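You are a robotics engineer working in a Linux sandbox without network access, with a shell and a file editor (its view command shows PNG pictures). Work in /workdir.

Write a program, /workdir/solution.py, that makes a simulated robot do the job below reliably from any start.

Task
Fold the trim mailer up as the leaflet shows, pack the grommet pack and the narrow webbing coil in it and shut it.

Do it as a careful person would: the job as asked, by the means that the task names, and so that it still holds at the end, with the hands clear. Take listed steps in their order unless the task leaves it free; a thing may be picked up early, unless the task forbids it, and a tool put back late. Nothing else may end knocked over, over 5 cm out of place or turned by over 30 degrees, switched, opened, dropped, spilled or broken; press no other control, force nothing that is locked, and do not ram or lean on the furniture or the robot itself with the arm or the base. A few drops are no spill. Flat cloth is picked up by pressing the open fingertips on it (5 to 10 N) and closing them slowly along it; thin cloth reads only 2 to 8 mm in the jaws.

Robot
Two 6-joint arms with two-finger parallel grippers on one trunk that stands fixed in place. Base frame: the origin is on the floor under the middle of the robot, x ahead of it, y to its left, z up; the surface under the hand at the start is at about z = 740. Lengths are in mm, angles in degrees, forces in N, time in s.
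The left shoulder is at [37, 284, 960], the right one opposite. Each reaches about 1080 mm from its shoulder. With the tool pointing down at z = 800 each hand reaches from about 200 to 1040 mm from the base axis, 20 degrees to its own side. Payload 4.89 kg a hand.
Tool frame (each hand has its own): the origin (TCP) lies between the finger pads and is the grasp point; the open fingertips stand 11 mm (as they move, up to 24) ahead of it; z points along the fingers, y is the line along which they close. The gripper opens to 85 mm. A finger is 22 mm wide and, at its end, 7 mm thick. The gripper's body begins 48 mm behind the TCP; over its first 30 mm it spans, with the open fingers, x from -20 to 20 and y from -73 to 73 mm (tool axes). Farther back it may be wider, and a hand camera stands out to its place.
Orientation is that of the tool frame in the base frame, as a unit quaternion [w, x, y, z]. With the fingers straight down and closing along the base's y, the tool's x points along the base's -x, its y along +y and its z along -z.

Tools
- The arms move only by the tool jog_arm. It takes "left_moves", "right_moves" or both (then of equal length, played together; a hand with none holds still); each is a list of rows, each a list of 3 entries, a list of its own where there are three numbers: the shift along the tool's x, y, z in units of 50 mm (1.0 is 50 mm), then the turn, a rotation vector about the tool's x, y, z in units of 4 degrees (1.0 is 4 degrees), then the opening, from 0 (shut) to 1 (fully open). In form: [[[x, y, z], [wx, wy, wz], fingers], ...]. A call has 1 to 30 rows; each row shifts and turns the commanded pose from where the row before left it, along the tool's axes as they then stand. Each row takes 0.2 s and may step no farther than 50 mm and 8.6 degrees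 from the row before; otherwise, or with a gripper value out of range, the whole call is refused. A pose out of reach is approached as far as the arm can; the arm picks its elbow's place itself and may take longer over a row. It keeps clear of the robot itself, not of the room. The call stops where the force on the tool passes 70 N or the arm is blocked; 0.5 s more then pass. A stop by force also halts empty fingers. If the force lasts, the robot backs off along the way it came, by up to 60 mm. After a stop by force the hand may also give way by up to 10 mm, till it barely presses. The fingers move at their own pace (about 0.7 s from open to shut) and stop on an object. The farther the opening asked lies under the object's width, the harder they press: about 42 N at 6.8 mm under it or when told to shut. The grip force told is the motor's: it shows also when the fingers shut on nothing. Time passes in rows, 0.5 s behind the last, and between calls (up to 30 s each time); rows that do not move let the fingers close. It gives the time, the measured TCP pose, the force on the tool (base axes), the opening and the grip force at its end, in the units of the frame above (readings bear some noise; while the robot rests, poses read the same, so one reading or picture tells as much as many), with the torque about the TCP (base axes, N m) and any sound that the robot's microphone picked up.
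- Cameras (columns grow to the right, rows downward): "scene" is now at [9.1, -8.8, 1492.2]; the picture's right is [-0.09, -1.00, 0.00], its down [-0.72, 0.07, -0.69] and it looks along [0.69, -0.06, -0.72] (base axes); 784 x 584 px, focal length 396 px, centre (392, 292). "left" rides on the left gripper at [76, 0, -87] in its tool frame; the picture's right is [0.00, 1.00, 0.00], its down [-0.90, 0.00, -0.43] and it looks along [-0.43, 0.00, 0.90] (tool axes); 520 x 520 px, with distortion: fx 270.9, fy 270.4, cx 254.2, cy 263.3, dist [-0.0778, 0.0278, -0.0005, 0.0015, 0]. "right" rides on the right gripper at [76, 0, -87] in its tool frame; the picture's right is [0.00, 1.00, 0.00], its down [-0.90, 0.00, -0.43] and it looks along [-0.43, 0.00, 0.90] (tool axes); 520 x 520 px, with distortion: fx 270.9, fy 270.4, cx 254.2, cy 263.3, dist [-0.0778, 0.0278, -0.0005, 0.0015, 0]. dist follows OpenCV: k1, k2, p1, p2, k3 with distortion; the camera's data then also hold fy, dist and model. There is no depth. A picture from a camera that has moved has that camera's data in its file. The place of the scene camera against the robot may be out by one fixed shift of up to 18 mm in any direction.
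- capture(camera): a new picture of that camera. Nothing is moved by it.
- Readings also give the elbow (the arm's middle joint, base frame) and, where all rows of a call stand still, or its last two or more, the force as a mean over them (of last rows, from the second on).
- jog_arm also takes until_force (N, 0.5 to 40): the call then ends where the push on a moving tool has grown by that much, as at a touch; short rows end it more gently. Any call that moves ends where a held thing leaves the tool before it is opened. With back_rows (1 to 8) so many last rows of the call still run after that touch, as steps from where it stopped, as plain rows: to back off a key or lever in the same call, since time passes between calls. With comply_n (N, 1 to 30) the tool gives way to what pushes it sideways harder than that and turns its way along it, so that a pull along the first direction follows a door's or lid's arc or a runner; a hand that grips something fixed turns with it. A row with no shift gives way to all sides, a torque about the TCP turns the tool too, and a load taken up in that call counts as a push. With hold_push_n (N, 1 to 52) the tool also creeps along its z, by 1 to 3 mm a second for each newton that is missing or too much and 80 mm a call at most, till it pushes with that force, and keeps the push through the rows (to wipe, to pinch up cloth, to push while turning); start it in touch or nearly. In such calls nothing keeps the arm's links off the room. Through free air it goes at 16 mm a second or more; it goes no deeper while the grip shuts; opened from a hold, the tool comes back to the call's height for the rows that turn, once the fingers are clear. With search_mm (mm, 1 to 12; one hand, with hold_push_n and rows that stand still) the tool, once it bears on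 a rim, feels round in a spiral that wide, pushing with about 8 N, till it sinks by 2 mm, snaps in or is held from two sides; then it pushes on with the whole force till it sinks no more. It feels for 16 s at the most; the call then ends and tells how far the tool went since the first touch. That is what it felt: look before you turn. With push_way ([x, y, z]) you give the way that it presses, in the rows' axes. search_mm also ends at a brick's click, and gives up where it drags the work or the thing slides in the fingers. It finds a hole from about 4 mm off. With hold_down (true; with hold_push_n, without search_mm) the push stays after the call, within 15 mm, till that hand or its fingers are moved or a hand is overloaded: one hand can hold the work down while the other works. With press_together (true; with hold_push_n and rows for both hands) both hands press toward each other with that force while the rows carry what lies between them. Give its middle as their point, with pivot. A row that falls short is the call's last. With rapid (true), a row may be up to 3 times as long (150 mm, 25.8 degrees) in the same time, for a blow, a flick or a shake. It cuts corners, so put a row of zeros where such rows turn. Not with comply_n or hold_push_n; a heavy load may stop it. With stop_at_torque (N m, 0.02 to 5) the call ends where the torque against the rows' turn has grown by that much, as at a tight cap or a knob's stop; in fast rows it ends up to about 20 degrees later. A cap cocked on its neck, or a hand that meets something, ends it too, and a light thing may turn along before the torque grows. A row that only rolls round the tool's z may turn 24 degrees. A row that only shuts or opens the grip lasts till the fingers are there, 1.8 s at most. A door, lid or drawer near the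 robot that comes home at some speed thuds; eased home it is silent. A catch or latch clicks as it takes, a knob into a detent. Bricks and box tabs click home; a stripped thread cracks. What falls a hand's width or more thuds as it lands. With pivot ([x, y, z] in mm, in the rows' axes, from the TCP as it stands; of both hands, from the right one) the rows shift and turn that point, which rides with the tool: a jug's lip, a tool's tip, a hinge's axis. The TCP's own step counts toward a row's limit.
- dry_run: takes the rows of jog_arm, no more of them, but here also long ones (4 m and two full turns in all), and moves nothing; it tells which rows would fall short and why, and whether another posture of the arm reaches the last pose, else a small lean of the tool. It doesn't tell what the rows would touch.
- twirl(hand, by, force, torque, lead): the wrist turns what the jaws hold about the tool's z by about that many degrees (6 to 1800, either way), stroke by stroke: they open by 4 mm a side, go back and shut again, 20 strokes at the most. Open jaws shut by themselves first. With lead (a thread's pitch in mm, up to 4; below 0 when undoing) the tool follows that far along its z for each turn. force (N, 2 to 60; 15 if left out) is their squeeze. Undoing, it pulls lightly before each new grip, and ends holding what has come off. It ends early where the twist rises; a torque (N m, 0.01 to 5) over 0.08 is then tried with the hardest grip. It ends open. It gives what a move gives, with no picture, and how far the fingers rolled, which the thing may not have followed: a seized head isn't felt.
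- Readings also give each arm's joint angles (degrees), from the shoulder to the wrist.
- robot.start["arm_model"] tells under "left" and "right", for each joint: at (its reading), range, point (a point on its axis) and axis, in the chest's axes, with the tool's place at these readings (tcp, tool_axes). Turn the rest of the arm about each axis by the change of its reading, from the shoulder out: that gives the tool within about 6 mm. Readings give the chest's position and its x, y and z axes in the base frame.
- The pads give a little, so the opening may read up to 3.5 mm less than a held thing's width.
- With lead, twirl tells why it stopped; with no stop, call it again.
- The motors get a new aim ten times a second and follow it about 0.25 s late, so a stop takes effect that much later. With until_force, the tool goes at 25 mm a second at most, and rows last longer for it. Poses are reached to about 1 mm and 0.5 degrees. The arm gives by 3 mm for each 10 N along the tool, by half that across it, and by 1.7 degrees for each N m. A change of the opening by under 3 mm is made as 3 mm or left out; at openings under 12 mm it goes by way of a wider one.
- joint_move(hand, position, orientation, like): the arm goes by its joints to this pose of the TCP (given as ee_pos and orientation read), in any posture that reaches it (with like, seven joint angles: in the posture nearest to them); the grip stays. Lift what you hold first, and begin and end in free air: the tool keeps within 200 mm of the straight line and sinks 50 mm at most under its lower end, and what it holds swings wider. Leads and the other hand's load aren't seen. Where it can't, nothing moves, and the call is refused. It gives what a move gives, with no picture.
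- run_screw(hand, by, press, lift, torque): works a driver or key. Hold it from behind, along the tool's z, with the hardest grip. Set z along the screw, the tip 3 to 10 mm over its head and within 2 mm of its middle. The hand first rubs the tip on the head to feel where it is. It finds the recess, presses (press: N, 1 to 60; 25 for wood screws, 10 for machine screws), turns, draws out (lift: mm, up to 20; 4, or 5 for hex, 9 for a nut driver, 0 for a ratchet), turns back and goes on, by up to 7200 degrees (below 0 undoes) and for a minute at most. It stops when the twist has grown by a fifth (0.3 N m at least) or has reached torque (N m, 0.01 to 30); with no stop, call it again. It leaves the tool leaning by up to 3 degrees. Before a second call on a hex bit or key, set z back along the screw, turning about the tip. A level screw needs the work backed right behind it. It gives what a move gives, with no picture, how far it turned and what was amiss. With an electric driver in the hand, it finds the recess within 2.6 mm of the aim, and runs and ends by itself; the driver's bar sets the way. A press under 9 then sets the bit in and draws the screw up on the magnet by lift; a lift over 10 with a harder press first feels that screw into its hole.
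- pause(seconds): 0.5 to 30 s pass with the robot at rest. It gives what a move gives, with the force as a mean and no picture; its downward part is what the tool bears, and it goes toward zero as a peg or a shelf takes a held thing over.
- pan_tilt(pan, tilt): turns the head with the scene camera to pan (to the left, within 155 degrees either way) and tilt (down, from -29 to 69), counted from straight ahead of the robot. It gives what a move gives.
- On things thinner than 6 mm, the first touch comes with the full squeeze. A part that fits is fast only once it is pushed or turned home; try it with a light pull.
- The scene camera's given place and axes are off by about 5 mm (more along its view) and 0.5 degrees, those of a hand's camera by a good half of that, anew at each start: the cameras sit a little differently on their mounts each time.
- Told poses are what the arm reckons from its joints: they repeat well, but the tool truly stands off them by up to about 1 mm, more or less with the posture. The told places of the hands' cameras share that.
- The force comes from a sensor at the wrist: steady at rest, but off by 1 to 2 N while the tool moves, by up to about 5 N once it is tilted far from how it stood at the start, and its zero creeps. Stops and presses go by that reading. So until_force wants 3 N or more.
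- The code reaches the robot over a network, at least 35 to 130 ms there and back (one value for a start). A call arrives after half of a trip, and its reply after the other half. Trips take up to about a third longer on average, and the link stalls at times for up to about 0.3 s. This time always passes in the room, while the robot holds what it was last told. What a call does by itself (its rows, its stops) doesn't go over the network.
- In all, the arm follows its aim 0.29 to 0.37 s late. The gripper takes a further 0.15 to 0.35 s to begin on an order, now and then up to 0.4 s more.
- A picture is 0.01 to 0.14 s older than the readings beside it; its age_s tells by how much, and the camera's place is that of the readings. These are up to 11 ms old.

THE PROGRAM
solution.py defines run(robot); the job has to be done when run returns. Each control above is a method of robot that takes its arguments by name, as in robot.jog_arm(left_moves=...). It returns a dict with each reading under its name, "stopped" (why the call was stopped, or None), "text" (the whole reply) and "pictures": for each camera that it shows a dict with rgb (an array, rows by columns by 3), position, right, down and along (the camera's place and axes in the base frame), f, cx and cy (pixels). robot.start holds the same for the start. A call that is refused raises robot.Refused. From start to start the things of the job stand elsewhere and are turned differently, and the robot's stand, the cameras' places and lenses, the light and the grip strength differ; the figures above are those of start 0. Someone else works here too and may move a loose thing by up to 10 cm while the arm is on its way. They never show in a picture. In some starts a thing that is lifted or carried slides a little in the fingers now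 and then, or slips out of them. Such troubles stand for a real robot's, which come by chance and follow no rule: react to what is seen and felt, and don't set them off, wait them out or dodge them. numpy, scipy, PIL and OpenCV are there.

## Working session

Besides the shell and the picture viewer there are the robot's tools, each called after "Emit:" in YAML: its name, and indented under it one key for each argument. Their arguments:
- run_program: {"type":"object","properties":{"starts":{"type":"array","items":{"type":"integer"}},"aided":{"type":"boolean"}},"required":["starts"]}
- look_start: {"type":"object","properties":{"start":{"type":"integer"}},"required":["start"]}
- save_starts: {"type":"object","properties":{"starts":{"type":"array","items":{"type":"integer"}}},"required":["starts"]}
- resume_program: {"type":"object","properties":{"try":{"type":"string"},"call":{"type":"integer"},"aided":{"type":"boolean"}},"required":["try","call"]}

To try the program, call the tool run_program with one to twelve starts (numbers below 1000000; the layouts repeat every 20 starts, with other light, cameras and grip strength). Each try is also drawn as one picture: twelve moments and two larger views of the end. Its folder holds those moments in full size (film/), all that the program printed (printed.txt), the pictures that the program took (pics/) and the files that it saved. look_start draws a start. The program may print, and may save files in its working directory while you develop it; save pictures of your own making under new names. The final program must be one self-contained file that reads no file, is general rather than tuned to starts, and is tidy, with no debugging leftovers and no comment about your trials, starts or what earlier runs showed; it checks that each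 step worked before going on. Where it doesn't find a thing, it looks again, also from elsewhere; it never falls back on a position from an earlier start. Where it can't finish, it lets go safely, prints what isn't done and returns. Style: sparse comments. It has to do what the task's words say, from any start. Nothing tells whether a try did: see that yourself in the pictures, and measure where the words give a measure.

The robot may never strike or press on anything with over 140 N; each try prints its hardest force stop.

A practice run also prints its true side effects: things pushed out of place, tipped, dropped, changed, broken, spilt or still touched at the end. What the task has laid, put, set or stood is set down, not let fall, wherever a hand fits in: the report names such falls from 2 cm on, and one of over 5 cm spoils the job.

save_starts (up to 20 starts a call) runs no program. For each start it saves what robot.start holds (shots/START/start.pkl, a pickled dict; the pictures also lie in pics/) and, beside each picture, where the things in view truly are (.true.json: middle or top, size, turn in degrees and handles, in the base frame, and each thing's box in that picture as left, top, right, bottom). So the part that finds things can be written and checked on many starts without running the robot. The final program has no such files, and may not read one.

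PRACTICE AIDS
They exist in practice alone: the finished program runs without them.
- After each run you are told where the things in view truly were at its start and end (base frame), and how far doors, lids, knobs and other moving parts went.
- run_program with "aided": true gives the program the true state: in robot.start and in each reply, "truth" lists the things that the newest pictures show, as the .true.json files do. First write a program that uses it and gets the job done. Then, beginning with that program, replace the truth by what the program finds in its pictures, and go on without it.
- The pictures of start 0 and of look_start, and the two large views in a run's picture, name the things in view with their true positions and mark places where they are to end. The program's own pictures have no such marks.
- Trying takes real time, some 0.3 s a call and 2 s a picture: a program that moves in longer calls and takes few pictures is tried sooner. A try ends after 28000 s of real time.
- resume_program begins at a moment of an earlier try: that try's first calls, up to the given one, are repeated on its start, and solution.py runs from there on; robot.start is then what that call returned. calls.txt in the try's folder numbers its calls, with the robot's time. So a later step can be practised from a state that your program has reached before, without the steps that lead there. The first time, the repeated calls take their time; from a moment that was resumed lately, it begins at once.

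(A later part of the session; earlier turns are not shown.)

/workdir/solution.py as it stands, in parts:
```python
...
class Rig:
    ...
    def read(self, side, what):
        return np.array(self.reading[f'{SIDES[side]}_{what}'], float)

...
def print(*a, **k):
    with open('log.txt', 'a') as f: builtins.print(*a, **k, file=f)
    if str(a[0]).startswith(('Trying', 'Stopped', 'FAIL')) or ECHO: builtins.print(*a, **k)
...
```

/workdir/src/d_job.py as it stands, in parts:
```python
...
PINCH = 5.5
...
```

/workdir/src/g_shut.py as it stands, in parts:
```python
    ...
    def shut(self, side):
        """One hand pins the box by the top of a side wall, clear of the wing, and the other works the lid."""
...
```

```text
truly, parts that move: trim mailer right inner wall turns from 90 (shut) to 0 (open) degrees: 0 at the start, 0 to 109.8 on the way, 87.6 at the end; trim mailer right wall top turns from 90 (shut) to 0 (open) degrees: 0 at the start, 0 to 99.3 on the way, 91.7 at the end; trim mailer right outer wall turns from 90 (shut) to 0 (open) degrees: -0 at the start, -0 to 90.4 on the way, 89.5 at the end; trim mailer right front ear turns from 90 (shut) to 0 (open) degrees: -0 at the start, -7.7 to 160.3 on the way, 89.5 at the end; trim mailer left front ear turns from 90 (shut) to 0 (open) degrees: -0 at the start, -7.7 to 159.2 on the way, 89.5 at the end; trim mailer right back ear turns from 90 (shut) to 0 (open) degrees: 0 at the start, -12.9 to 154.1 on the way, 89.5 at the end; trim mailer left inner wall turns from 90 (shut) to 0 (open) degrees: 0 at the start, 0 to 110.6 on the way, 87.5 at the end; trim mailer left wall top turns from 90 (shut) to 0 (open) degrees: 0 at the start, 0 to 93.5 on the way, 91.8 at the end

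start 211: the program ran to its end; ended at 562 s after 342 calls; force stops 0; side effects: none; picture: runs/058_start211/film.png
truly, at the start (base frame, mm): trim mailer middle [736.0, 57.0, 741.0], turned -89.0 degrees; grommet pack middle [856.0, -204.0, 748.0], turned -73.0 degrees; trim mailer inside top [740.0, 57.0, 743.0], turned -89.0 degrees; narrow webbing coil middle [979.0, 309.0, 748.0], turned 103.0 degrees; trim mailer left front ear middle [650.0, 170.0, 741.0], turned to -0.0 degrees (shut 90.0, open 0.0); trim mailer right inner wall middle [738.0, -130.0, 741.0], turned to 0.0 degrees (shut 90.0, open 0.0); trim mailer right wall top middle [738.0, -98.0, 741.0], turned to 0.0 degrees (shut 90.0, open 0.0); trim mailer right front ear middle [653.0, -59.0, 741.0], turned to -0.0 degrees (shut 90.0, open 0.0); trim mailer front wall middle [651.0, 56.0, 741.0], turned to 0.0 degrees (shut 90.0, open 0.0); trim mailer right outer wall middle [738.0, -66.0, 741.0], turned to -0.0 degrees (shut 90.0, open 0.0); trim mailer left wall top middle [734.0, 212.0, 741.0], turned to 0.0 degrees (shut 90.0, open 0.0); trim mailer left outer wall middle [734.0, 179.0, 741.0], turned to -0.0 degrees (shut 90.0, open 0.0); trim mailer left inner wall middle [733.0, 244.0, 741.0], turned to 0.0 degrees (shut 90.0, open 0.0); trim mailer right back ear middle [822.0, -57.0, 741.0], turned to 0.0 degrees (shut 90.0, open 0.0); trim mailer left back ear middle [818.0, 173.0, 741.0], turned to 0.0 degrees (shut 90.0, open 0.0); trim mailer right lid wing middle [908.0, -44.0, 741.0], turned to 0.0 degrees (shut 90.0, open 0.0)
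truly, at the end (base frame, mm): trim mailer right wall top middle [657.0, -92.0, 799.0], turned to 92.1 degrees (shut 90.0, open 0.0); trim mailer left wall top middle [654.0, 88.0, 799.0], turned to 91.4 degrees (shut 90.0, open 0.0); trim mailer right outer wall middle [657.0, -96.0, 771.0], turned to 89.5 degrees (shut 90.0, open 0.0); trim mailer left outer wall middle [654.0, 91.0, 771.0], turned to 89.5 degrees (shut 90.0, open 0.0); trim mailer right lid wing middle [657.0, -84.0, 777.0], turned to 88.9 degrees (shut 90.0, open 0.0); trim mailer right inner wall middle [657.0, -88.0, 771.0], turned to 87.1 degrees (shut 90.0, open 0.0); trim mailer left lid wing middle [654.0, 80.0, 777.0], turned to 88.9 degrees (shut 90.0, open 0.0); trim mailer left inner wall middle [654.0, 84.0, 771.0], turned to 87.9 degrees (shut 90.0, open 0.0); trim mailer lid middle [656.0, -2.0, 799.0], turned to 89.7 degrees (shut 90.0, open 0.0); trim mailer tuck flap middle [602.0, -3.0, 772.0], turned to 89.9 degrees (shut 90.0, open 0.0); trim mailer front wall middle [599.0, -3.0, 770.0], turned to 89.2 degrees (shut 90.0, open 0.0); trim mailer back wall middle [711.0, -1.0, 771.0], turned to 91.2 degrees (shut 90.0, open 0.0)
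truly, parts that move: trim mailer left front ear turns from 90 (shut) to 0 (open) degrees: -0 at the start, -9 to 159.9 on the way, 89.5 at the end; trim mailer right inner wall turns from 90 (shut) to 0 (open) degrees: 0 at the start, 0 to 108.3 on the way, 87.1 at the end; trim mailer right wall top turns from 90 (shut) to 0 (open) degrees: 0 at the start, 0 to 99.4 on the way, 92.1 at the end; trim mailer right front ear turns from 90 (shut) to 0 (open) degrees: -0 at the start, -9 to 158.9 on the way, 89.5 at the end; trim mailer front wall turns from 90 (shut) to 0 (open) degrees: 0 at the start, -2.8 to 139.2 on the way, 89.2 at the end; trim mailer right outer wall turns from 90 (shut) to 0 (open) degrees: -0 at the start, -0 to 90.5 on the way, 89.5 at the end; trim mailer left wall top turns from 90 (shut) to 0 (open) degrees: 0 at the start, 0 to 93.7 on the way, 91.4 at the end; trim mailer left outer wall turns from 90 (shut) to 0 (open) degrees: -0 at the start, -0 to 90.7 on the way, 89.5 at the end

start 212: the program ran to its end; ended at 542 s after 321 calls; force stops 0; side effects: none; picture: runs/058_start212/film.png
truly, at the start (base frame, mm): trim mailer middle [722.0, -8.0, 741.0], turned -57.0 degrees; grommet pack middle [784.0, -384.0, 748.0], turned 83.0 degrees; trim mailer inside top [725.0, -6.0, 743.0], turned -57.0 degrees; narrow webbing coil middle [818.0, 298.0, 748.0], turned -154.0 degrees; trim mailer left inner wall middle [619.0, 148.0, 741.0], turned to 0.0 degrees (shut 90.0, open 0.0); trim mailer left wall top middle [637.0, 121.0, 741.0], turned to 0.0 degrees (shut 90.0, open 0.0); trim mailer left outer wall middle [655.0, 94.0, 741.0], turned to -0.0 degrees (shut 90.0, open 0.0); trim mailer left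 front ear middle [589.0, 42.0, 741.0], turned to -0.0 degrees (shut 90.0, open 0.0); trim mailer left back ear middle [729.0, 134.0, 741.0], turned to 0.0 degrees (shut 90.0, open 0.0); trim mailer left lid wing middle [807.0, 172.0, 741.0], turned to 0.0 degrees (shut 90.0, open 0.0); trim mailer front wall middle [651.0, -55.0, 741.0], turned to 0.0 degrees (shut 90.0, open 0.0); trim mailer back wall middle [794.0, 40.0, 741.0], turned to -0.0 degrees (shut 90.0, open 0.0); trim mailer right front ear middle [715.0, -150.0, 741.0], turned to -0.0 degrees (shut 90.0, open 0.0); trim mailer right inner wall middle [825.0, -163.0, 741.0], turned to 0.0 degrees (shut 90.0, open 0.0); trim mailer lid middle [863.0, 86.0, 741.0], turned to -0.0 degrees (shut 90.0, open 0.0); trim mailer right wall top middle [807.0, -137.0, 741.0], turned to 0.0 degrees (shut 90.0, open 0.0)
truly, at the end (base frame, mm): trim mailer middle [656.0, 4.0, 741.0], turned -90.0 degrees; trim mailer right wall top middle [656.0, -86.0, 799.0], turned to 91.9 degrees (shut 90.0, open 0.0); trim mailer left wall top middle [656.0, 94.0, 799.0], turned to 91.9 degrees (shut 90.0, open 0.0); trim mailer right outer wall middle [656.0, -90.0, 771.0], turned to 89.5 degrees (shut 90.0, open 0.0); trim mailer left outer wall middle [656.0, 97.0, 771.0], turned to 89.5 degrees (shut 90.0, open 0.0); trim mailer right lid wing middle [656.0, -79.0, 778.0], turned to 88.9 degrees (shut 90.0, open 0.0); trim mailer left lid wing middle [655.0, 86.0, 778.0], turned to 88.9 degrees (shut 90.0, open 0.0); trim mailer right inner wall middle [656.0, -83.0, 771.0], turned to 87.3 degrees (shut 90.0, open 0.0); trim mailer left inner wall middle [656.0, 90.0, 771.0], turned to 87.3 degrees (shut 90.0, open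 0.0); trim mailer lid middle [656.0, 4.0, 799.0], turned to 89.5 degrees (shut 90.0, open 0.0); trim mailer tuck flap middle [602.0, 4.0, 773.0], turned to 90.1 degrees (shut 90.0, open 0.0); trim mailer front wall middle [599.0, 4.0, 770.0], turned to 89.2 degrees (shut 90.0, open 0.0); trim mailer back wall middle [712.0, 4.0, 771.0], turned to 91.2 degrees (shut 90.0, open 0.0)
truly, parts that move: trim mailer left inner wall turns from 90 (shut) to 0 (open) degrees: 0 at the start, 0 to 110.2 on the way, 87.3 at the end; trim mailer left wall top turns from 90 (shut) to 0 (open) degrees: 0 at the start, 0 to 93.7 on the way, 91.9 at the end; trim mailer left outer wall turns from 90 (shut) to 0 (open) degrees: -0 at the start, -0 to 91 on the way, 89.5 at the end; trim mailer left front ear turns from 90 (shut) to 0 (open) degrees: -0 at the start, -9.2 to 161.5 on the way, 89.5 at the end; trim mailer left back ear turns from 90 (shut) to 0 (open) degrees: 0 at the start, -0.8 to 158.1 on the way, 89.5 at the end; trim mailer left lid wing turns from 90 (shut) to 0 (open) degrees: 0 at the start, 0 to 152.9 on the way, 88.9 at the end; trim mailer front wall turns from 90 (shut) to 0 (open) degrees: 0 at the start, -3.5 to 139.3 on the way, 89.2 at the end; trim mailer back wall turns from 90 (shut) to 0 (open) degrees: -0 at the start, -0.7 to 141.3 on the way, 91.2 at the end

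start 213: the program ran to its end; ended at 553 s after 348 calls; force stops 0; side effects: none; picture: runs/058_start213/film.png
truly, at the start (base frame, mm): trim mailer middle [699.0, -1.0, 741.0], turned -63.0 degrees; grommet pack middle [839.0, -225.0, 748.0], turned 83.0 degrees; trim mailer inside top [702.0, 1.0, 743.0], turned -63.0 degrees; narrow webbing coil middle [708.0, 278.0, 748.0], turned -68.0 degrees; trim mailer left inner wall middle [614.0, 165.0, 741.0], turned to 0.0 degrees (shut 90.0, open 0.0); trim mailer left wall top middle [629.0, 137.0, 741.0], turned to 0.0 degrees (shut 90.0, open 0.0); trim mailer left front ear middle [572.0, 63.0, 741.0], turned to -0.0 degrees (shut 90.0, open 0.0); trim mailer left outer wall middle [643.0, 108.0, 741.0], turned to -0.0 degrees (shut 90.0, open 0.0); trim mailer left back ear middle [722.0, 140.0, 741.0], turned to 0.0 degrees (shut 90.0, open 0.0); trim mailer front wall middle [623.0, -40.0, 741.0], turned to 0.0 degrees (shut 90.0, open 0.0); trim mailer left lid wing middle [804.0, 168.0, 741.0], turned to 0.0 degrees (shut 90.0, open 0.0)
truly, at the end (base frame, mm): trim mailer middle [653.0, 0.0, 741.0], turned -88.0 degrees; trim mailer right wall top middle [656.0, -90.0, 799.0], turned to 91.8 degrees (shut 90.0, open 0.0); trim mailer left wall top middle [651.0, 90.0, 799.0], turned to 91.5 degrees (shut 90.0, open 0.0); trim mailer right outer wall middle [656.0, -93.0, 771.0], turned to 89.5 degrees (shut 90.0, open 0.0); trim mailer left outer wall middle [650.0, 94.0, 771.0], turned to 89.5 degrees (shut 90.0, open 0.0); trim mailer right lid wing middle [655.0, -82.0, 778.0], turned to 88.9 degrees (shut 90.0, open 0.0); trim mailer left lid wing middle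 [650.0, 83.0, 778.0], turned to 88.9 degrees (shut 90.0, open 0.0); trim mailer right inner wall middle [656.0, -86.0, 771.0], turned to 87.4 degrees (shut 90.0, open 0.0); trim mailer left inner wall middle [651.0, 87.0, 771.0], turned to 87.8 degrees (shut 90.0, open 0.0); trim mailer lid middle [654.0, 0.0, 799.0], turned to 89.2 degrees (shut 90.0, open 0.0); trim mailer tuck flap middle [599.0, -1.0, 773.0], turned to 90.4 degrees (shut 90.0, open 0.0); trim mailer front wall middle [596.0, -1.0, 770.0], turned to 89.1 degrees (shut 90.0, open 0.0); trim mailer back wall middle [709.0, 2.0, 771.0], turned to 91.2 degrees (shut 90.0, open 0.0)
truly, parts that move: trim mailer left inner wall turns from 90 (shut) to 0 (open) degrees: 0 at the start, 0 to 111.2 on the way, 87.8 at the end; trim mailer left wall top turns from 90 (shut) to 0 (open) degrees: 0 at the start, 0 to 93.6 on the way, 91.5 at the end; trim mailer left front ear turns from 90 (shut) to 0 (open) degrees: -0 at the start, -10 to 159.7 on the way, 89.5 at the end; trim mailer left outer wall turns from 90 (shut) to 0 (open) degrees: -0 at the start, -0 to 90.7 on the way, 89.5 at the end; trim mailer left back ear turns from 90 (shut) to 0 (open) degrees: 0 at the start, -0.8 to 156 on the way, 89.5 at the end; trim mailer front wall turns from 90 (shut) to 0 (open) degrees: 0 at the start, -3.1 to 139.6 on the way, 89.1 at the end; trim mailer left lid wing turns from 90 (shut) to 0 (open) degrees: 0 at the start, 0 to 153 on the way, 88.9 at the end; trim mailer right wall top turns from 90 (shut) to 0 (open) degrees: 0 at the start, 0 to 99.1 on the way, 91.8 at the end

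start 214: the program ran to its end; ended at 532 s after 329 calls; force stops 0; side effects: none; picture: runs/058_start214/film.png
truly, at the start (base frame, mm): trim mailer middle [727.0, -114.0, 741.0], turned -76.0 degrees; grommet pack middle [850.0, -407.0, 748.0], turned 66.0 degrees; trim mailer inside top [731.0, -113.0, 743.0], turned -76.0 degrees; narrow webbing coil middle [818.0, 207.0, 748.0], turned 129.0 degrees; trim mailer right front ear middle [673.0, -246.0, 741.0], turned to -0.0 degrees (shut 90.0, open 0.0); trim mailer left inner wall middle [682.0, 67.0, 741.0], turned to 0.0 degrees (shut 90.0, open 0.0); trim mailer left wall top middle [690.0, 36.0, 741.0], turned to 0.0 degrees (shut 90.0, open 0.0); trim mailer left front ear middle [618.0, -23.0, 741.0], turned to -0.0 degrees (shut 90.0, open 0.0); trim mailer front wall middle [645.0, -134.0, 741.0], turned to 0.0 degrees (shut 90.0, open 0.0); trim mailer left outer wall middle [698.0, 5.0, 741.0], turned to -0.0 degrees (shut 90.0, open 0.0); trim mailer right inner wall middle [772.0, -295.0, 741.0], turned to 0.0 degrees (shut 90.0, open 0.0); trim mailer right wall top middle [765.0, -264.0, 741.0], turned to 0.0 degrees (shut 90.0, open 0.0); trim mailer right outer wall middle [757.0, -233.0, 741.0], turned to -0.0 degrees (shut 90.0, open 0.0); trim mailer left back ear middle [781.0, 18.0, 741.0], turned to 0.0 degrees (shut 90.0, open 0.0)
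truly, at the end (base frame, mm): trim mailer middle [659.0, -6.0, 741.0], turned -91.0 degrees; trim mailer left wall top middle [660.0, 84.0, 799.0], turned to 91.7 degrees (shut 90.0, open 0.0); trim mailer right wall top middle [658.0, -96.0, 799.0], turned to 91.6 degrees (shut 90.0, open 0.0); trim mailer left outer wall middle [660.0, 87.0, 771.0], turned to 89.5 degrees (shut 90.0, open 0.0); trim mailer left lid wing middle [660.0, 76.0, 777.0], turned to 88.9 degrees (shut 90.0, open 0.0); trim mailer left inner wall middle [660.0, 80.0, 771.0], turned to 87.6 degrees (shut 90.0, open 0.0); trim mailer right outer wall middle [658.0, -100.0, 771.0], turned to 89.5 degrees (shut 90.0, open 0.0); trim mailer right lid wing middle [658.0, -88.0, 777.0], turned to 88.9 degrees (shut 90.0, open 0.0); trim mailer right inner wall middle [658.0, -92.0, 771.0], turned to 87.7 degrees (shut 90.0, open 0.0); trim mailer lid middle [660.0, -6.0, 798.0], turned to 90.3 degrees (shut 90.0, open 0.0); trim mailer tuck flap middle [605.0, -5.0, 771.0], turned to 89.3 degrees (shut 90.0, open 0.0); trim mailer front wall middle [602.0, -5.0, 770.0], turned to 89.2 degrees (shut 90.0, open 0.0); trim mailer back wall middle [715.0, -7.0, 771.0], turned to 91.1 degrees (shut 90.0, open 0.0)
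truly, parts that move: trim mailer right front ear turns from 90 (shut) to 0 (open) degrees: -0 at the start, -7.9 to 157.6 on the way, 89.5 at the end; trim mailer left inner wall turns from 90 (shut) to 0 (open) degrees: 0 at the start, 0 to 114.1 on the way, 87.6 at the end; trim mailer left wall top turns from 90 (shut) to 0 (open) degrees: 0 at the start, -0.1 to 93.5 on the way, 91.7 at the end; trim mailer left front ear turns from 90 (shut) to 0 (open) degrees: -0 at the start, -7.9 to 161.6 on the way, 89.5 at the end; trim mailer front wall turns from 90 (shut) to 0 (open) degrees: 0 at the start, -3 to 138.6 on the way, 89.2 at the end; trim mailer left outer wall turns from 90 (shut) to 0 (open) degrees: -0 at the start, -0 to 90.8 on the way, 89.5 at the end; trim mailer right inner wall turns from 90 (shut) to 0 (open) degrees: 0 at the start, -0.1 to 109.5 on the way, 87.7 at the end; trim mailer right wall top turns from 90 (shut) to 0 (open) degrees: 0 at the start, -0.1 to 98.8 on the way, 91.6 at the end

start 215: the program ran to its end; ended at 567 s after 344 calls; force stops 0; side effects: none; picture: runs/058_start215/film.png
truly, at the start (base frame, mm): trim mailer middle [809.0, -31.0, 741.0], turned 98.0 degrees; grommet pack middle [773.0, -347.0, 748.0], turned -116.0 degrees; trim mailer inside top [805.0, -32.0, 743.0], turned 98.0 degrees; narrow webbing coil middle [906.0, 212.0, 748.0], turned 126.0 degrees; trim mailer left lid wing middle [654.0, -156.0, 741.0], turned to 0.0 degrees (shut 90.0, open 0.0); trim mailer tuck flap middle [562.0, -65.0, 741.0], turned to -0.0 degrees (shut 90.0, open 0.0); trim mailer left back ear middle [741.0, -156.0, 741.0], turned to 0.0 degrees (shut 90.0, open 0.0); trim mailer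 lid middle [641.0, -54.0, 741.0], turned to -0.0 degrees (shut 90.0, open 0.0); trim mailer back wall middle [724.0, -43.0, 741.0], turned to -0.0 degrees (shut 90.0, open 0.0); trim mailer left inner wall middle [834.0, -216.0, 741.0], turned to 0.0 degrees (shut 90.0, open 0.0); trim mailer left wall top middle [830.0, -185.0, 741.0], turned to 0.0 degrees (shut 90.0, open 0.0); trim mailer left outer wall middle [825.0, -153.0, 741.0], turned to -0.0 degrees (shut 90.0, open 0.0); trim mailer right lid wing middle [626.0, 48.0, 741.0], turned to 0.0 degrees (shut 90.0, open 0.0); trim mailer right inner wall middle [784.0, 154.0, 741.0], turned to 0.0 degrees (shut 90.0, open 0.0); trim mailer right back ear middle [710.0, 71.0, 741.0], turned to 0.0 degrees (shut 90.0, open 0.0); trim mailer right wall top middle [788.0, 122.0, 741.0], turned to 0.0 degrees (shut 90.0, open 0.0)
truly, at the end (base frame, mm): trim mailer right wall top middle [661.0, -82.0, 799.0], turned to 91.7 degrees (shut 90.0, open 0.0); trim mailer left wall top middle [654.0, 98.0, 799.0], turned to 91.9 degrees (shut 90.0, open 0.0); trim mailer right outer wall middle [661.0, -85.0, 771.0], turned to 89.5 degrees (shut 90.0, open 0.0); trim mailer left outer wall middle [654.0, 102.0, 771.0], turned to 89.5 degrees (shut 90.0, open 0.0); trim mailer right lid wing middle [661.0, -74.0, 777.0], turned to 88.9 degrees (shut 90.0, open 0.0); trim mailer left lid wing middle [654.0, 91.0, 777.0], turned to 88.9 degrees (shut 90.0, open 0.0); trim mailer right inner wall middle [661.0, -78.0, 771.0], turned to 87.6 degrees (shut 90.0, open 0.0); trim mailer left inner wall middle [654.0, 95.0, 771.0], turned to 87.4 degrees (shut 90.0, open 0.0); trim mailer lid middle [658.0, 8.0, 798.0],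 turned to 90.0 degrees (shut 90.0, open 0.0); trim mailer tuck flap middle [604.0, 6.0, 772.0], turned to 89.6 degrees (shut 90.0, open 0.0); trim mailer front wall middle [601.0, 6.0, 770.0], turned to 89.2 degrees (shut 90.0, open 0.0); trim mailer back wall middle [713.0, 10.0, 771.0], turned to 91.1 degrees (shut 90.0, open 0.0)
truly, parts that move: trim mailer left lid wing turns from 90 (shut) to 0 (open) degrees: 0 at the start, 0 to 152.3 on the way, 88.9 at the end; trim mailer tuck flap turns from 90 (shut) to 0 (open) degrees: -0 at the start, -1.1 to 118.3 on the way, 89.6 at the end; trim mailer left back ear turns from 90 (shut) to 0 (open) degrees: 0 at the start, -0.9 to 157.9 on the way, 89.5 at the end; trim mailer lid turns from 90 (shut) to 0 (open) degrees: -0 at the start, -3.8 to 90 on the way, 90 at the end; trim mailer back wall turns from 90 (shut) to 0 (open) degrees: -0 at the start, -0.2 to 141.2 on the way, 91.1 at the end; trim mailer left inner wall turns from 90 (shut) to 0 (open) degrees: 0 at the start, 0 to 110.4 on the way, 87.4 at the end; trim mailer left wall top turns from 90 (shut) to 0 (open) degrees: 0 at the start, 0 to 93.5 on the way, 91.9 at the end; trim mailer left outer wall turns from 90 (shut) to 0 (open) degrees: -0 at the start, -0 to 90.6 on the way, 89.5 at the end

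start 216: the program ran to its end; ended at 486 s after 293 calls; force stops 0; side effects: none; picture: runs/058_start216/film.png
truly, at the start (base frame, mm): trim mailer middle [715.0, 60.0, 741.0], turned -92.0 degrees; grommet pack middle [916.0, -247.0, 748.0], turned 18.0 degrees; trim mailer inside top [719.0, 60.0, 743.0], turned -92.0 degrees; narrow webbing coil middle [916.0, 291.0, 748.0], turned 93.0 degrees; trim mailer left front ear middle [635.0, 178.0, 741.0], turned to -0.0 degrees (shut 90.0, open 0.0); trim mailer left inner wall middle [722.0, 247.0, 741.0], turned to 0.0 degrees (shut 90.0, open 0.0); trim mailer left wall top middle [721.0, 215.0, 741.0], turned to 0.0 degrees (shut 90.0, open 0.0); trim mailer left outer wall middle [720.0, 182.0, 741.0], turned to -0.0 degrees (shut 90.0, open 0.0); trim mailer right inner wall middle [708.0, -127.0, 741.0], turned to 0.0 degrees (shut 90.0, open 0.0); trim mailer right wall top middle [709.0, -95.0, 741.0], turned to 0.0 degrees (shut 90.0, open 0.0); trim mailer right outer wall middle [710.0, -62.0, 741.0], turned to -0.0 degrees (shut 90.0, open 0.0); trim mailer front wall middle [630.0, 63.0, 741.0], turned to 0.0 degrees (shut 90.0, open 0.0); trim mailer right front ear middle [627.0, -52.0, 741.0], turned to -0.0 degrees (shut 90.0, open 0.0); trim mailer left back ear middle [803.0, 172.0, 741.0], turned to 0.0 degrees (shut 90.0, open 0.0); trim mailer right back ear middle [795.0, -58.0, 741.0], turned to 0.0 degrees (shut 90.0, open 0.0)
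truly, at the end (base frame, mm): trim mailer middle [653.0, 6.0, 741.0], turned -92.0 degrees; trim mailer left wall top middle [656.0, 96.0, 799.0], turned to 92.4 degrees (shut 90.0, open 0.0); trim mailer right wall top middle [650.0, -84.0, 799.0], turned to 91.8 degrees (shut 90.0, open 0.0); trim mailer right outer wall middle [650.0, -88.0, 771.0], turned to 89.5 degrees (shut 90.0, open 0.0); trim mailer left outer wall middle [656.0, 99.0, 771.0], turned to 89.5 degrees (shut 90.0, open 0.0); trim mailer left lid wing middle [655.0, 88.0, 778.0], turned to 88.9 degrees (shut 90.0, open 0.0); trim mailer right lid wing middle [650.0, -76.0, 778.0], turned to 88.9 degrees (shut 90.0, open 0.0); trim mailer right inner wall middle [650.0, -80.0, 771.0], turned to 87.5 degrees (shut 90.0, open 0.0); trim mailer left inner wall middle [656.0, 92.0, 771.0], turned to 86.9 degrees (shut 90.0, open 0.0); trim mailer lid middle [653.0, 6.0, 799.0], turned to 89.3 degrees (shut 90.0, open 0.0); trim mailer tuck flap middle [599.0, 8.0, 773.0], turned to 90.2 degrees (shut 90.0, open 0.0); trim mailer front wall middle [596.0, 8.0, 770.0], turned to 89.2 degrees (shut 90.0, open 0.0); trim mailer back wall middle [709.0, 4.0, 771.0], turned to 91.2 degrees (shut 90.0, open 0.0)
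truly, parts that move: trim mailer left front ear turns from 90 (shut) to 0 (open) degrees: -0 at the start, -11.9 to 161.7 on the way, 89.5 at the end; trim mailer left inner wall turns from 90 (shut) to 0 (open) degrees: 0 at the start, 0 to 109.4 on the way, 86.9 at the end; trim mailer left wall top turns from 90 (shut) to 0 (open) degrees: 0 at the start, 0 to 94.1 on the way, 92.4 at the end; trim mailer left outer wall turns from 90 (shut) to 0 (open) degrees: -0 at the start, -0 to 90.8 on the way, 89.5 at the end; trim mailer right inner wall turns from 90 (shut) to 0 (open) degrees: 0 at the start, 0 to 109 on the way, 87.5 at the end; trim mailer right wall top turns from 90 (shut) to 0 (open) degrees: 0 at the start, 0 to 98.4 on the way, 91.8 at the end; trim mailer right outer wall turns from 90 (shut) to 0 (open) degrees: -0 at the start, -0 to 90.4 on the way, 89.5 at the end; trim mailer front wall turns from 90 (shut) to 0 (open) degrees: 0 at the start, -2.9 to 140.5 on the way, 89.2 at the end

start 217: the program ran to its end; ended at 537 s after 333 calls; force stops 0; side effects: none; picture: runs/058_start217/film.png
truly, at the start (base frame, mm): trim mailer middle [768.0, 76.0, 741.0], turned 153.0 degrees; grommet pack middle [940.0, -302.0, 748.0], turned 87.0 degrees; trim mailer inside top [766.0, 72.0, 743.0], turned 153.0 degrees; narrow webbing coil middle [829.0, 324.0, 748.0], turned -113.0 degrees; trim mailer right inner wall middle [602.0, 160.0, 741.0], turned to 0.0 degrees (shut 90.0, open 0.0); trim mailer right wall top middle [630.0, 145.0, 741.0], turned to 0.0 degrees (shut 90.0, open 0.0); trim mailer right front ear middle [704.0, 202.0, 741.0], turned to -0.0 degrees (shut 90.0, open 0.0); trim mailer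 right outer wall middle [659.0, 131.0, 741.0], turned to -0.0 degrees (shut 90.0, open 0.0); trim mailer right back ear middle [628.0, 52.0, 741.0], turned to 0.0 degrees (shut 90.0, open 0.0); trim mailer front wall middle [807.0, 152.0, 741.0], turned to 0.0 degrees (shut 90.0, open 0.0); trim mailer right lid wing middle [599.0, -30.0, 741.0], turned to 0.0 degrees (shut 90.0, open 0.0); trim mailer back wall middle [729.0, -1.0, 741.0], turned to -0.0 degrees (shut 90.0, open 0.0)
truly, at the end (base frame, mm): trim mailer middle [657.0, 5.0, 741.0], turned -89.0 degrees; trim mailer right wall top middle [658.0, -85.0, 799.0], turned to 91.9 degrees (shut 90.0, open 0.0); trim mailer left wall top middle [655.0, 95.0, 799.0], turned to 91.8 degrees (shut 90.0, open 0.0); trim mailer right outer wall middle [658.0, -89.0, 771.0], turned to 89.5 degrees (shut 90.0, open 0.0); trim mailer left outer wall middle [655.0, 98.0, 771.0], turned to 89.5 degrees (shut 90.0, open 0.0); trim mailer right lid wing middle [658.0, -78.0, 778.0], turned to 88.9 degrees (shut 90.0, open 0.0); trim mailer left lid wing middle [655.0, 87.0, 778.0], turned to 88.9 degrees (shut 90.0, open 0.0); trim mailer right inner wall middle [658.0, -82.0, 771.0], turned to 87.4 degrees (shut 90.0, open 0.0); trim mailer left inner wall middle [656.0, 91.0, 771.0], turned to 87.4 degrees (shut 90.0, open 0.0); trim mailer lid middle [657.0, 5.0, 799.0], turned to 89.5 degrees (shut 90.0, open 0.0); trim mailer tuck flap middle [603.0, 4.0, 773.0], turned to 90.1 degrees (shut 90.0, open 0.0); trim mailer front wall middle [600.0, 4.0, 770.0], turned to 89.2 degrees (shut 90.0, open 0.0); trim mailer back wall middle [713.0, 6.0, 771.0], turned to 91.2 degrees (shut 90.0, open 0.0)
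truly, parts that move: trim mailer right inner wall turns from 90 (shut) to 0 (open) degrees: 0 at the start, 0 to 109 on the way, 87.4 at the end; trim mailer right wall top turns from 90 (shut) to 0 (open) degrees: 0 at the start, 0 to 98.9 on the way, 91.9 at the end; trim mailer right front ear turns from 90 (shut) to 0 (open) degrees: -0 at the start, -8.1 to 158.7 on the way, 89.5 at the end; trim mailer right outer wall turns from 90 (shut) to 0 (open) degrees: -0 at the start, -0 to 90.5 on the way, 89.5 at the end; trim mailer right back ear turns from 90 (shut) to 0 (open) degrees: 0 at the start, -12.6 to 154.4 on the way, 89.5 at the end; trim mailer front wall turns from 90 (shut) to 0 (open) degrees: 0 at the start, -3 to 138.7 on the way, 89.2 at the end; trim mailer right lid wing turns from 90 (shut) to 0 (open) degrees: 0 at the start, 0 to 152.9 on the way, 88.9 at the end; trim mailer back wall turns from 90 (shut) to 0 (open) degrees: -0 at the start, -0.2 to 141.5 on the way, 91.2 at the end

start 218: the program ran to its end; ended at 608 s after 375 calls; force stops 0; side effects: none; picture: runs/058_start218/film.png
truly, at the start (base frame, mm): trim mailer middle [781.0, 3.0, 741.0], turned 156.0 degrees; grommet pack middle [931.0, -197.0, 748.0], turned -61.0 degrees; trim mailer inside top [779.0, -1.0, 743.0], turned 156.0 degrees; narrow webbing coil middle [926.0, 150.0, 748.0], turned -36.0 degrees; trim mailer right lid wing middle [618.0, -112.0, 741.0], turned to 0.0 degrees (shut 90.0, open 0.0); trim mailer tuck flap middle [681.0, -226.0, 741.0], turned to -0.0 degrees (shut 90.0, open 0.0); trim mailer right back ear middle [642.0, -28.0, 741.0], turned to 0.0 degrees (shut 90.0, open 0.0); trim mailer lid middle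 [713.0, -152.0, 741.0], turned to -0.0 degrees (shut 90.0, open 0.0); trim mailer back wall middle [746.0, -76.0, 741.0], turned to -0.0 degrees (shut 90.0, open 0.0); trim mailer right wall top middle [639.0, 65.0, 741.0], turned to 0.0 degrees (shut 90.0, open 0.0); trim mailer right inner wall middle [610.0, 78.0, 741.0], turned to 0.0 degrees (shut 90.0, open 0.0); trim mailer right outer wall middle [668.0, 52.0, 741.0], turned to -0.0 degrees (shut 90.0, open 0.0); trim mailer right front ear middle [709.0, 126.0, 741.0], turned to -0.0 degrees (shut 90.0, open 0.0); trim mailer left lid wing middle [807.0, -194.0, 741.0], turned to 0.0 degrees (shut 90.0, open 0.0); trim mailer left back ear middle [852.0, -120.0, 741.0], turned to 0.0 degrees (shut 90.0, open 0.0); trim mailer front wall middle [815.0, 81.0, 741.0], turned to 0.0 degrees (shut 90.0, open 0.0)
truly, at the end (base frame, mm): trim mailer middle [657.0, 3.0, 741.0], turned -90.0 degrees; trim mailer left wall top middle [657.0, 93.0, 799.0], turned to 91.8 degrees (shut 90.0, open 0.0); trim mailer right wall top middle [656.0, -88.0, 799.0], turned to 91.6 degrees (shut 90.0, open 0.0); trim mailer left outer wall middle [657.0, 96.0, 771.0], turned to 89.5 degrees (shut 90.0, open 0.0); trim mailer right outer wall middle [656.0, -91.0, 771.0], turned to 89.5 degrees (shut 90.0, open 0.0); trim mailer left lid wing middle [657.0, 85.0, 777.0], turned to 89.8 degrees (shut 90.0, open 0.0); trim mailer left inner wall middle [657.0, 89.0, 771.0], turned to 87.5 degrees (shut 90.0, open 0.0); trim mailer right lid wing middle [656.0, -80.0, 777.0], turned to 88.9 degrees (shut 90.0, open 0.0); trim mailer right inner wall middle [656.0, -84.0, 771.0], turned to 87.7 degrees (shut 90.0, open 0.0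); trim mailer lid middle [657.0, 3.0, 798.0], turned to 89.9 degrees (shut 90.0, open 0.0); trim mailer tuck flap middle [603.0, 3.0, 772.0], turned to 89.7 degrees (shut 90.0, open 0.0); trim mailer front wall middle [600.0, 3.0, 770.0], turned to 89.2 degrees (shut 90.0, open 0.0); trim mailer back wall middle [713.0, 2.0, 771.0], turned to 91.2 degrees (shut 90.0, open 0.0)
truly, parts that move: trim mailer right lid wing turns from 90 (shut) to 0 (open) degrees: 0 at the start, 0 to 153.5 on the way, 88.9 at the end; trim mailer tuck flap turns from 90 (shut) to 0 (open) degrees: -0 at the start, -0.8 to 120.9 on the way, 89.7 at the end; trim mailer right back ear turns from 90 (shut) to 0 (open) degrees: 0 at the start, -12.2 to 156.6 on the way, 89.5 at the end; trim mailer lid turns from 90 (shut) to 0 (open) degrees: -0 at the start, -3.4 to 89.9 on the way, 89.9 at the end; trim mailer back wall turns from 90 (shut) to 0 (open) degrees: -0 at the start, -0.2 to 141.1 on the way, 91.2 at the end; trim mailer right wall top turns from 90 (shut) to 0 (open) degrees: 0 at the start, 0 to 99.4 on the way, 91.6 at the end; trim mailer right inner wall turns from 90 (shut) to 0 (open) degrees: 0 at the start, 0 to 109.4 on the way, 87.7 at the end; trim mailer right outer wall turns from 90 (shut) to 0 (open) degrees: -0 at the start, -0 to 90.4 on the way, 89.5 at the end

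start 219: the program ran to its end; ended at 531 s after 310 calls; force stops 0; side effects: none; picture: runs/058_start219/film.png
truly, at the start (base frame, mm): trim mailer middle [763.0, -52.0, 741.0], turned 34.0 degrees; grommet pack middle [852.0, -241.0, 748.0], turned 45.0 degrees; trim mailer inside top [761.0, -49.0, 743.0], turned 34.0 degrees; narrow webbing coil middle [667.0, 276.0, 748.0], turned 125.0 degrees; trim mailer tuck flap middle [624.0, 155.0, 741.0], turned to -0.0 degrees (shut 90.0, open 0.0); trim mailer right lid wing middle [754.0, 147.0, 741.0], turned to 0.0 degrees (shut 90.0, open 0.0); trim mailer lid middle [669.0, 89.0, 741.0], turned to -0.0 degrees (shut 90.0, open 0.0); trim mailer left inner wall middle [609.0, -156.0, 741.0], turned to 0.0 degrees (shut 90.0, open 0.0); trim mailer right back ear middle [812.0, 82.0, 741.0], turned to 0.0 degrees (shut 90.0, open 0.0); trim mailer left wall top middle [635.0, -138.0, 741.0], turned to 0.0 degrees (shut 90.0, open 0.0); trim mailer left front ear middle [715.0, -186.0, 741.0], turned to -0.0 degrees (shut 90.0, open 0.0); trim mailer left outer wall middle [662.0, -120.0, 741.0], turned to -0.0 degrees (shut 90.0, open 0.0); trim mailer back wall middle [716.0, 19.0, 741.0], turned to -0.0 degrees (shut 90.0, open 0.0); trim mailer left lid wing middle [583.0, 32.0, 741.0], turned to 0.0 degrees (shut 90.0, open 0.0); trim mailer left back ear middle [621.0, -46.0, 741.0], turned to 0.0 degrees (shut 90.0, open 0.0); trim mailer right outer wall middle [865.0, 17.0, 741.0], turned to -0.0 degrees (shut 90.0, open 0.0)
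truly, at the end (base frame, mm): trim mailer middle [655.0, 0.0, 741.0], turned -90.0 degrees; trim mailer right wall top middle [656.0, -90.0, 799.0], turned to 92.1 degrees (shut 90.0, open 0.0); trim mailer left wall top middle [655.0, 91.0, 799.0], turned to 91.8 degrees (shut 90.0, open 0.0); trim mailer right outer wall middle [656.0, -93.0, 771.0], turned to 89.5 degrees (shut 90.0, open 0.0); trim mailer left outer wall middle [655.0, 94.0, 771.0], turned to 89.5 degrees (shut 90.0, open 0.0); trim mailer right lid wing middle [656.0, -82.0, 777.0], turned to 88.9 degrees (shut 90.0, open 0.0); trim mailer right inner wall middle [656.0, -86.0, 771.0], turned to 87.2 degrees (shut 90.0, open 0.0); trim mailer left lid wing middle [655.0, 83.0, 777.0], turned to 88.9 degrees (shut 90.0, open 0.0); trim mailer left inner wall middle [655.0, 87.0, 771.0], turned to 87.5 degrees (shut 90.0, open 0.0); trim mailer lid middle [656.0, 0.0, 798.0], turned to 90.4 degrees (shut 90.0, open 0.0); trim mailer tuck flap middle [602.0, 0.0, 771.0], turned to 89.2 degrees (shut 90.0, open 0.0); trim mailer front wall middle [599.0, 0.0, 770.0], turned to 89.2 degrees (shut 90.0, open 0.0); trim mailer back wall middle [711.0, 1.0, 771.0], turned to 91.2 degrees (shut 90.0, open 0.0)
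truly, parts that move: trim mailer tuck flap turns from 90 (shut) to 0 (open) degrees: -0 at the start, -0.7 to 121.5 on the way, 89.2 at the end; trim mailer right lid wing turns from 90 (shut) to 0 (open) degrees: 0 at the start, 0 to 155.8 on the way, 88.9 at the end; trim mailer lid turns from 90 (shut) to 0 (open) degrees: -0 at the start, -4 to 90.4 on the way, 90.4 at the end; trim mailer left inner wall turns from 90 (shut) to 0 (open) degrees: 0 at the start, -0.1 to 109.5 on the way, 87.5 at the end; trim mailer right back ear turns from 90 (shut) to 0 (open) degrees: 0 at the start, -12.7 to 156 on the way, 89.5 at the end; trim mailer left wall top turns from 90 (shut) to 0 (open) degrees: 0 at the start, -4.8 to 93.6 on the way, 91.8 at the end; trim mailer left front ear turns from 90 (shut) to 0 (open) degrees: -0 at the start, -12 to 158 on the way, 89.5 at the end; trim mailer left outer wall turns from 90 (shut) to 0 (open) degrees: -0 at the start, -2 to 90.6 on the way, 89.5 at the end
```

```bash
cd /workdir
for d in runs/058_*; do echo == $d $(cat $d/printed.txt | head -3); grep -E 'Trying|Stopped|FAIL|over |carried|packed|set [0-9]' $d/log.txt | sed -E 's/\|.* (g[0-9]+,-?[0-9]+,[0-9]+)/ \1/; s/\|.*//; s/ +/ /g; s/webbing //; s/grommet //; s/array//' | awk '{$1=""; printf "%s;", $0}' | cut -c1-900; echo; done
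```

```text
== runs/058_start205
 over pack [ 752. -248. 740.] (([ 751., -244., 740.]), 20) g751,-246,748 n818,324,748; carried 52.0 g751,-246,773 n818,324,748; carried 52.0 g746,-370,769 n818,324,748; set 52.0 g746,-370,749 n818,324,748; hover 0.0; hover 0.0; hover 0.0; hover 1.1; over pack [ 744.1 -369.1 740. ] (([ 745. , -368. , 739.6]), 90) g746,-370,748 n818,324,748; carried 52.0 g746,-369,773 n818,324,748; carried 52.0 g654,-32,782 n818,324,748; set 52.0 g655,-32,757 n818,324,748; packed [36. 23.]; over coil [823. 327. 740.] (([817. , 323. , 739.6]), 0) g655,-33,751 n818,324,748; carried 56.0 g655,-33,751 n818,324,773; carried 56.0 g655,-33,751 n651,43,781; set 56.0 g655,-33,751 n651,43,757; packed [-26. -4.]; hover 0.1;

== runs/058_start206
 hover 0.0; hover 0.0; hover 0.0; hover 0.6; over pack [ 722. -356. 739.7] (([ 725. , -351. , 739.7]), 60) g725,-352,748 n827,286,748; carried 52.0 g725,-351,773 n827,286,748; carried 52.0 g654,-34,783 n827,286,748; set 52.0 g654,-34,757 n827,286,748; packed [32. 22.]; over coil [834. 287. 739.7] (([827. , 285. , 739.7]), 0) g654,-35,751 n827,286,748; carried 56.0 g654,-35,751 n827,285,772; carried 56.0 g654,-35,751 n650,40,782; set 56.0 g654,-35,751 n650,40,757; packed [-26. -3.]; hover 0.2;

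== runs/058_start210
 hover 0.0; hover 0.0; hover 0.1; hover 0.0; over pack [ 922. -276. 739.5] (([ 917. , -273. , 739.5]), 70) g918,-275,748 n861,225,748; carried 52.0 g919,-275,773 n861,225,748; carried 52.0 g656,-35,782 n861,225,748; set 52.0 g656,-35,757 n861,225,748; packed [ 34. -13.]; over coil [862. 229. 739.5] (([861. , 225. , 739.5]), 0) g656,-36,751 n861,225,748; carried 55.2 g656,-36,751 n862,224,774; carried 55.2 g656,-36,751 n654,39,783; set 55.2 g656,-36,751 n654,39,757; packed [-27. -2.]; hover 1.0;

== runs/058_start211
 over pack [ 853. -205. 740.] (([ 854., -203., 740.]), 108) g856,-204,748 n979,309,748; carried 41.1 g854,-205,748 n979,309,748; over pack [ 854. -203. 740.] (([ 853., -203., 740.]), 106) g854,-205,748 n979,309,748; carried 52.0 g853,-203,773 n979,309,748; carried 52.0 g750,-368,767 n979,309,748; set 52.0 g751,-367,749 n979,309,748; hover 0.0; hover 0.0; hover 0.0; hover 0.2; over pack [ 746. -359. 739.4] (([ 749. , -366. , 739.4]), 90) g750,-367,748 n979,309,748; carried 52.0 g751,-367,773 n979,309,748; carried 52.0 g656,-39,782 n979,309,748; set 52.0 g656,-39,757 n979,309,748; packed [39. 23.]; over coil [982. 309. 739.4] (([978. , 309. , 739.4]), 0) g656,-40,751 n979,309,748; carried 55.3 g656,-40,751 n979,309,773; carried 54.1 g656,-40,751 n652,34,783; set 54.1 g656,-40,751 n652,34,757; packed [-26. -5.]; hover 0.0;

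== runs/058_start212
 hover 0.0; hover 0.0; hover 0.0; hover 0.1; over pack [ 786. -380. 740.] (([ 783. , -382. , 739.6]), 82) g784,-384,748 n818,298,748; over pack [ 783. -382. 739.6] (([ 808. , -293. , 739.6]), 92) g810,-292,748 n818,298,748; over pack [ 808. -293. 739.6] (([ 808. , -291. , 739.6]), 92) g810,-292,748 n818,298,748; carried 52.1 g809,-291,774 n818,298,748; carried 27.6 g753,-265,748 n818,298,748; packed None; over pack [ 755. -262. 739.6] (([ 751. , -264. , 739.6]), 92) g753,-265,748 n818,298,748; carried 52.1 g752,-263,774 n818,298,748; carried 8.9 g673,-231,748 n818,298,748; packed None; over pack [ 677. -229. 739.6] (([ 671. , -230. , 739.6]), 90) g673,-231,748 n818,298,748; carried 52.1 g674,-229,773 n818,298,748; carried 52.1 g656,-34,782 n818,298,748; set 52.1 g656,-34,757 n818,298,748; packed [34. 23.]; over coil [819. 298. 740.] (([818. , 298. , 739.6]), 0) g656,-36,751 n818,298,748;

== runs/058_start213
 over pack [ 842. -227. 740.] (([ 839., -224., 740.]), 84) g839,-225,748 n708,278,748; carried 52.2 g839,-223,773 n708,278,748; carried 52.2 g745,-367,768 n708,278,748; set 52.2 g746,-367,749 n708,278,748; over coil [708. 281. 740.] (([707., 278., 740.]), 0) g745,-367,748 n708,278,748; carried 55.9 g745,-367,748 n708,277,773; carried 55.9 g745,-367,748 n740,371,769; set 55.9 g745,-367,748 n740,371,748; hover 0.0; hover 0.0; hover 0.1; hover 0.5; over pack [ 745.4 -368.3 740. ] (([ 745. , -366. , 739.2]), 90) g745,-367,748 n740,371,748; carried 52.2 g746,-366,774 n740,371,748; carried 52.2 g651,-35,784 n740,371,748; set 52.2 g651,-35,757 n740,371,748; packed [38. 20.]; over coil [738.8 371.7 740. ] (([739. , 371. , 739.2]), 0) g651,-36,751 n740,371,748; carried 55.1 g651,-36,751 n740,371,773; carried 12.6 g651,-36,751 n647,234,748; packed None; over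 coil [648. 237. 739.2] (([646. , 234. ,

== runs/058_start214
 over coil [825. 207. 740.] (([819., 206., 740.]), 0) g850,-407,748 n818,207,748; carried 55.6 g850,-407,748 n818,206,773; carried 55.6 g850,-407,748 n741,371,768; set 55.6 g850,-407,748 n742,372,748; hover 0.0; hover 0.0; hover 0.9; hover 0.9; over pack [ 846. -409. 740.] (([ 849. , -405. , 739.8]), 66) g850,-407,748 n742,372,748; carried 51.9 g850,-406,772 n742,372,748; carried 51.9 g657,-51,783 n742,372,748; set 51.9 g657,-51,757 n742,372,748; packed [34. 21.]; over coil [742.4 371.4 740. ] (([743. , 370. , 739.8]), 0) g657,-51,751 n742,372,748; over coil [743. 370. 739.8] (([666. , 346. , 739.8]), 0) g657,-51,751 n664,346,748; over coil [666. 346. 739.8] (([665. , 345. , 739.8]), 0) g657,-51,751 n664,346,748; carried 56.0 g657,-51,751 n664,346,772; carried 56.0 g657,-51,751 n652,23,782; set 56.0 g657,-51,751 n653,23,757; packed [-26. -5.]; hover 0.6;

== runs/058_start215
 over pack [ 770. -342. 740.] (([ 776., -346., 740.]), 64) g773,-347,748 n906,212,748; carried 51.9 g774,-346,773 n906,212,748; carried 51.9 g832,-364,768 n906,212,748; set 51.9 g832,-365,749 n906,212,748; hover 0.0; hover 0.3; hover 0.1; hover 1.5; over pack [ 834. -363.9 740. ] (([ 834. , -363. , 739.9]), 90) g832,-364,748 n906,212,748; carried 52.5 g832,-363,773 n906,212,748; carried 9.6 g758,-300,748 n906,212,748; packed None; over pack [ 759. -301. 739.9] (([ 759. , -299. , 739.9]), 92) g758,-300,748 n906,212,748; carried 51.9 g758,-300,774 n906,212,748; carried 51.9 g652,-30,783 n906,212,748; set 51.9 g653,-29,757 n906,212,748; packed [ 33. -15.]; over coil [907. 210. 739.9] (([906. , 211. , 739.9]), 0) g653,-30,751 n906,212,748; carried 54.9 g653,-30,751 n905,211,773; carried 54.9 g653,-30,751 n652,45,781; set 54.9 g653,-30,751 n652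,45,757; packed [-27. -2.]; hover 0.1;

== runs/058_start216
 hover 0.0; hover 0.0; hover 0.1; hover 0.5; over pack [ 914. -245. 739.6] (([ 916. , -247. , 739.6]), 18) g916,-247,748 n916,291,748; carried 52.5 g916,-247,773 n916,291,748; carried 52.5 g648,-33,783 n916,291,748; set 52.5 g649,-33,758 n916,291,748; packed [38. 20.]; over coil [917. 289. 739.6] (([917. , 290. , 739.6]), 0) g649,-33,751 n916,291,748; carried 54.8 g649,-33,751 n916,292,774; carried 54.8 g649,-33,751 n649,42,783; set 54.8 g649,-33,751 n650,42,756; packed [-26. -4.]; hover 0.5;

== runs/058_start217
 hover 0.0; hover 0.0; hover 0.2; hover 0.5; over pack [ 949. -305. 739.7] (([ 938. , -301. , 739.7]), 86) g940,-302,748 n829,324,748; carried 52.0 g940,-301,773 n829,324,748; carried 52.0 g656,-32,783 n829,324,748; set 52.0 g657,-32,757 n829,324,748; packed [36. 23.]; over coil [832. 328. 740.] (([829. , 323. , 739.7]), 0) g656,-33,751 n829,324,748; carried 54.1 g656,-33,751 n829,323,773; carried 54.1 g656,-33,751 n651,42,782; set 54.1 g656,-33,751 n651,42,756; packed [-27. -5.]; hover 0.5;

== runs/058_start218
 over pack [ 933. -199. 740.] (([ 931., -197., 740.]), 118) g931,-197,748 n926,150,748; over pack [ 931. -197. 740.] (([ 912., -277., 740.]), 124) g911,-278,748 n926,150,748; over pack [ 912. -277. 740.] (([ 911., -278., 740.]), 124) g911,-278,748 n926,150,748; carried 52.0 g911,-278,773 n926,150,748; carried 52.0 g746,-369,769 n926,150,748; set 52.0 g747,-369,749 n926,150,748; over coil [930. 151. 740.] (([928., 150., 740.]), 0) g747,-369,748 n926,150,748; carried 54.7 g747,-369,748 n926,150,773; carried 54.7 g747,-369,748 n741,370,768; set 54.7 g747,-369,748 n742,370,748; hover 0.0; hover 0.0; hover 0.2; hover 0.3; over pack [ 746.3 -369.4 740. ] (([ 748. , -370. , 739.7]), 90) g747,-369,748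 n742,370,748; carried 52.0 g747,-369,773 n742,370,748; carried 52.0 g651,-36,782 n742,370,748; set 52.0 g651,-36,757 n742,370,748; packed [ 34. -16.]; over coil [743.8 370.6 740. ] (([744. , 370. ,

== runs/058_start219
 over coil [666. 276. 740.] (([667., 275., 740.]), 0) g852,-241,748 n667,276,748; carried 54.4 g852,-241,748 n667,275,773; carried 43.6 g852,-241,748 n721,344,748; hover 0.0; hover 0.0; hover 0.0; hover 1.5; over pack [ 859. -243. 738.8] (([ 854. , -242. , 738.8]), 46) g852,-241,748 n721,344,748; carried 52.0 g853,-241,773 n721,344,748; carried 52.0 g649,-35,784 n721,344,748; set 52.0 g649,-35,757 n721,344,748; packed [39. 21.]; over coil [721. 345. 738.8] (([721. , 344. , 738.8]), 0) g650,-36,751 n721,344,748; carried 54.8 g650,-36,751 n721,345,773; carried 54.8 g650,-36,751 n652,38,784; set 54.8 g650,-36,751 n652,38,756; packed [-26. -2.]; hover 0.0;
```

```bash
cd /workdir; cat > dev/final.sh <<'E'
#!/bin/bash
cd /workdir
cat src/[a-z]_*.py | grep -vE 'self\.note\(|job\.note\(|self\.dump\(|self\.state\(\)|# dev' > solution.py
python3 -m py_compile solution.py && python3 - <<'P'
import ast,re
s=open('solution.py').read(); t=ast.parse(s)
names=[n.name for n in ast.walk(t) if isinstance(n,(ast.FunctionDef,ast.ClassDef))]+[n.id for n in ast.walk(t) if isinstance(n,ast.Name) and isinstance(n.ctx,ast.Store)]+[n.attr for n in ast.walk(t) if isinstance(n,ast.Attribute) and isinstance(n.ctx,ast.Store)]
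print('unused:',sorted({n for n in names if len(re.findall(r'\b%s\b'%n,s))<2}))
for f in ast.walk(t):
    if isinstance(f,ast.FunctionDef):
        st={n.id for n in ast.walk(f) if isinstance(n,ast.Name) and isinstance(n.ctx,ast.Store)}|{a.arg for a in f.args.args}
        ld={n.id for n in ast.walk(f) if isinstance(n,ast.Name) and isinstance(n.ctx,ast.Load)}
        if st-ld-{'_'}: print(f.name,st-ld-{'_'})
print(len(s.split('\n')),'lines; longest',max(map(len,s.split('\n'))))
P
E
chmod +x dev/final.sh; dev/final.sh
```

```text
unused: []
sample {'self'}
rest_pose {'self'}
reach_for {'self'}
1411 lines; longest 122
```

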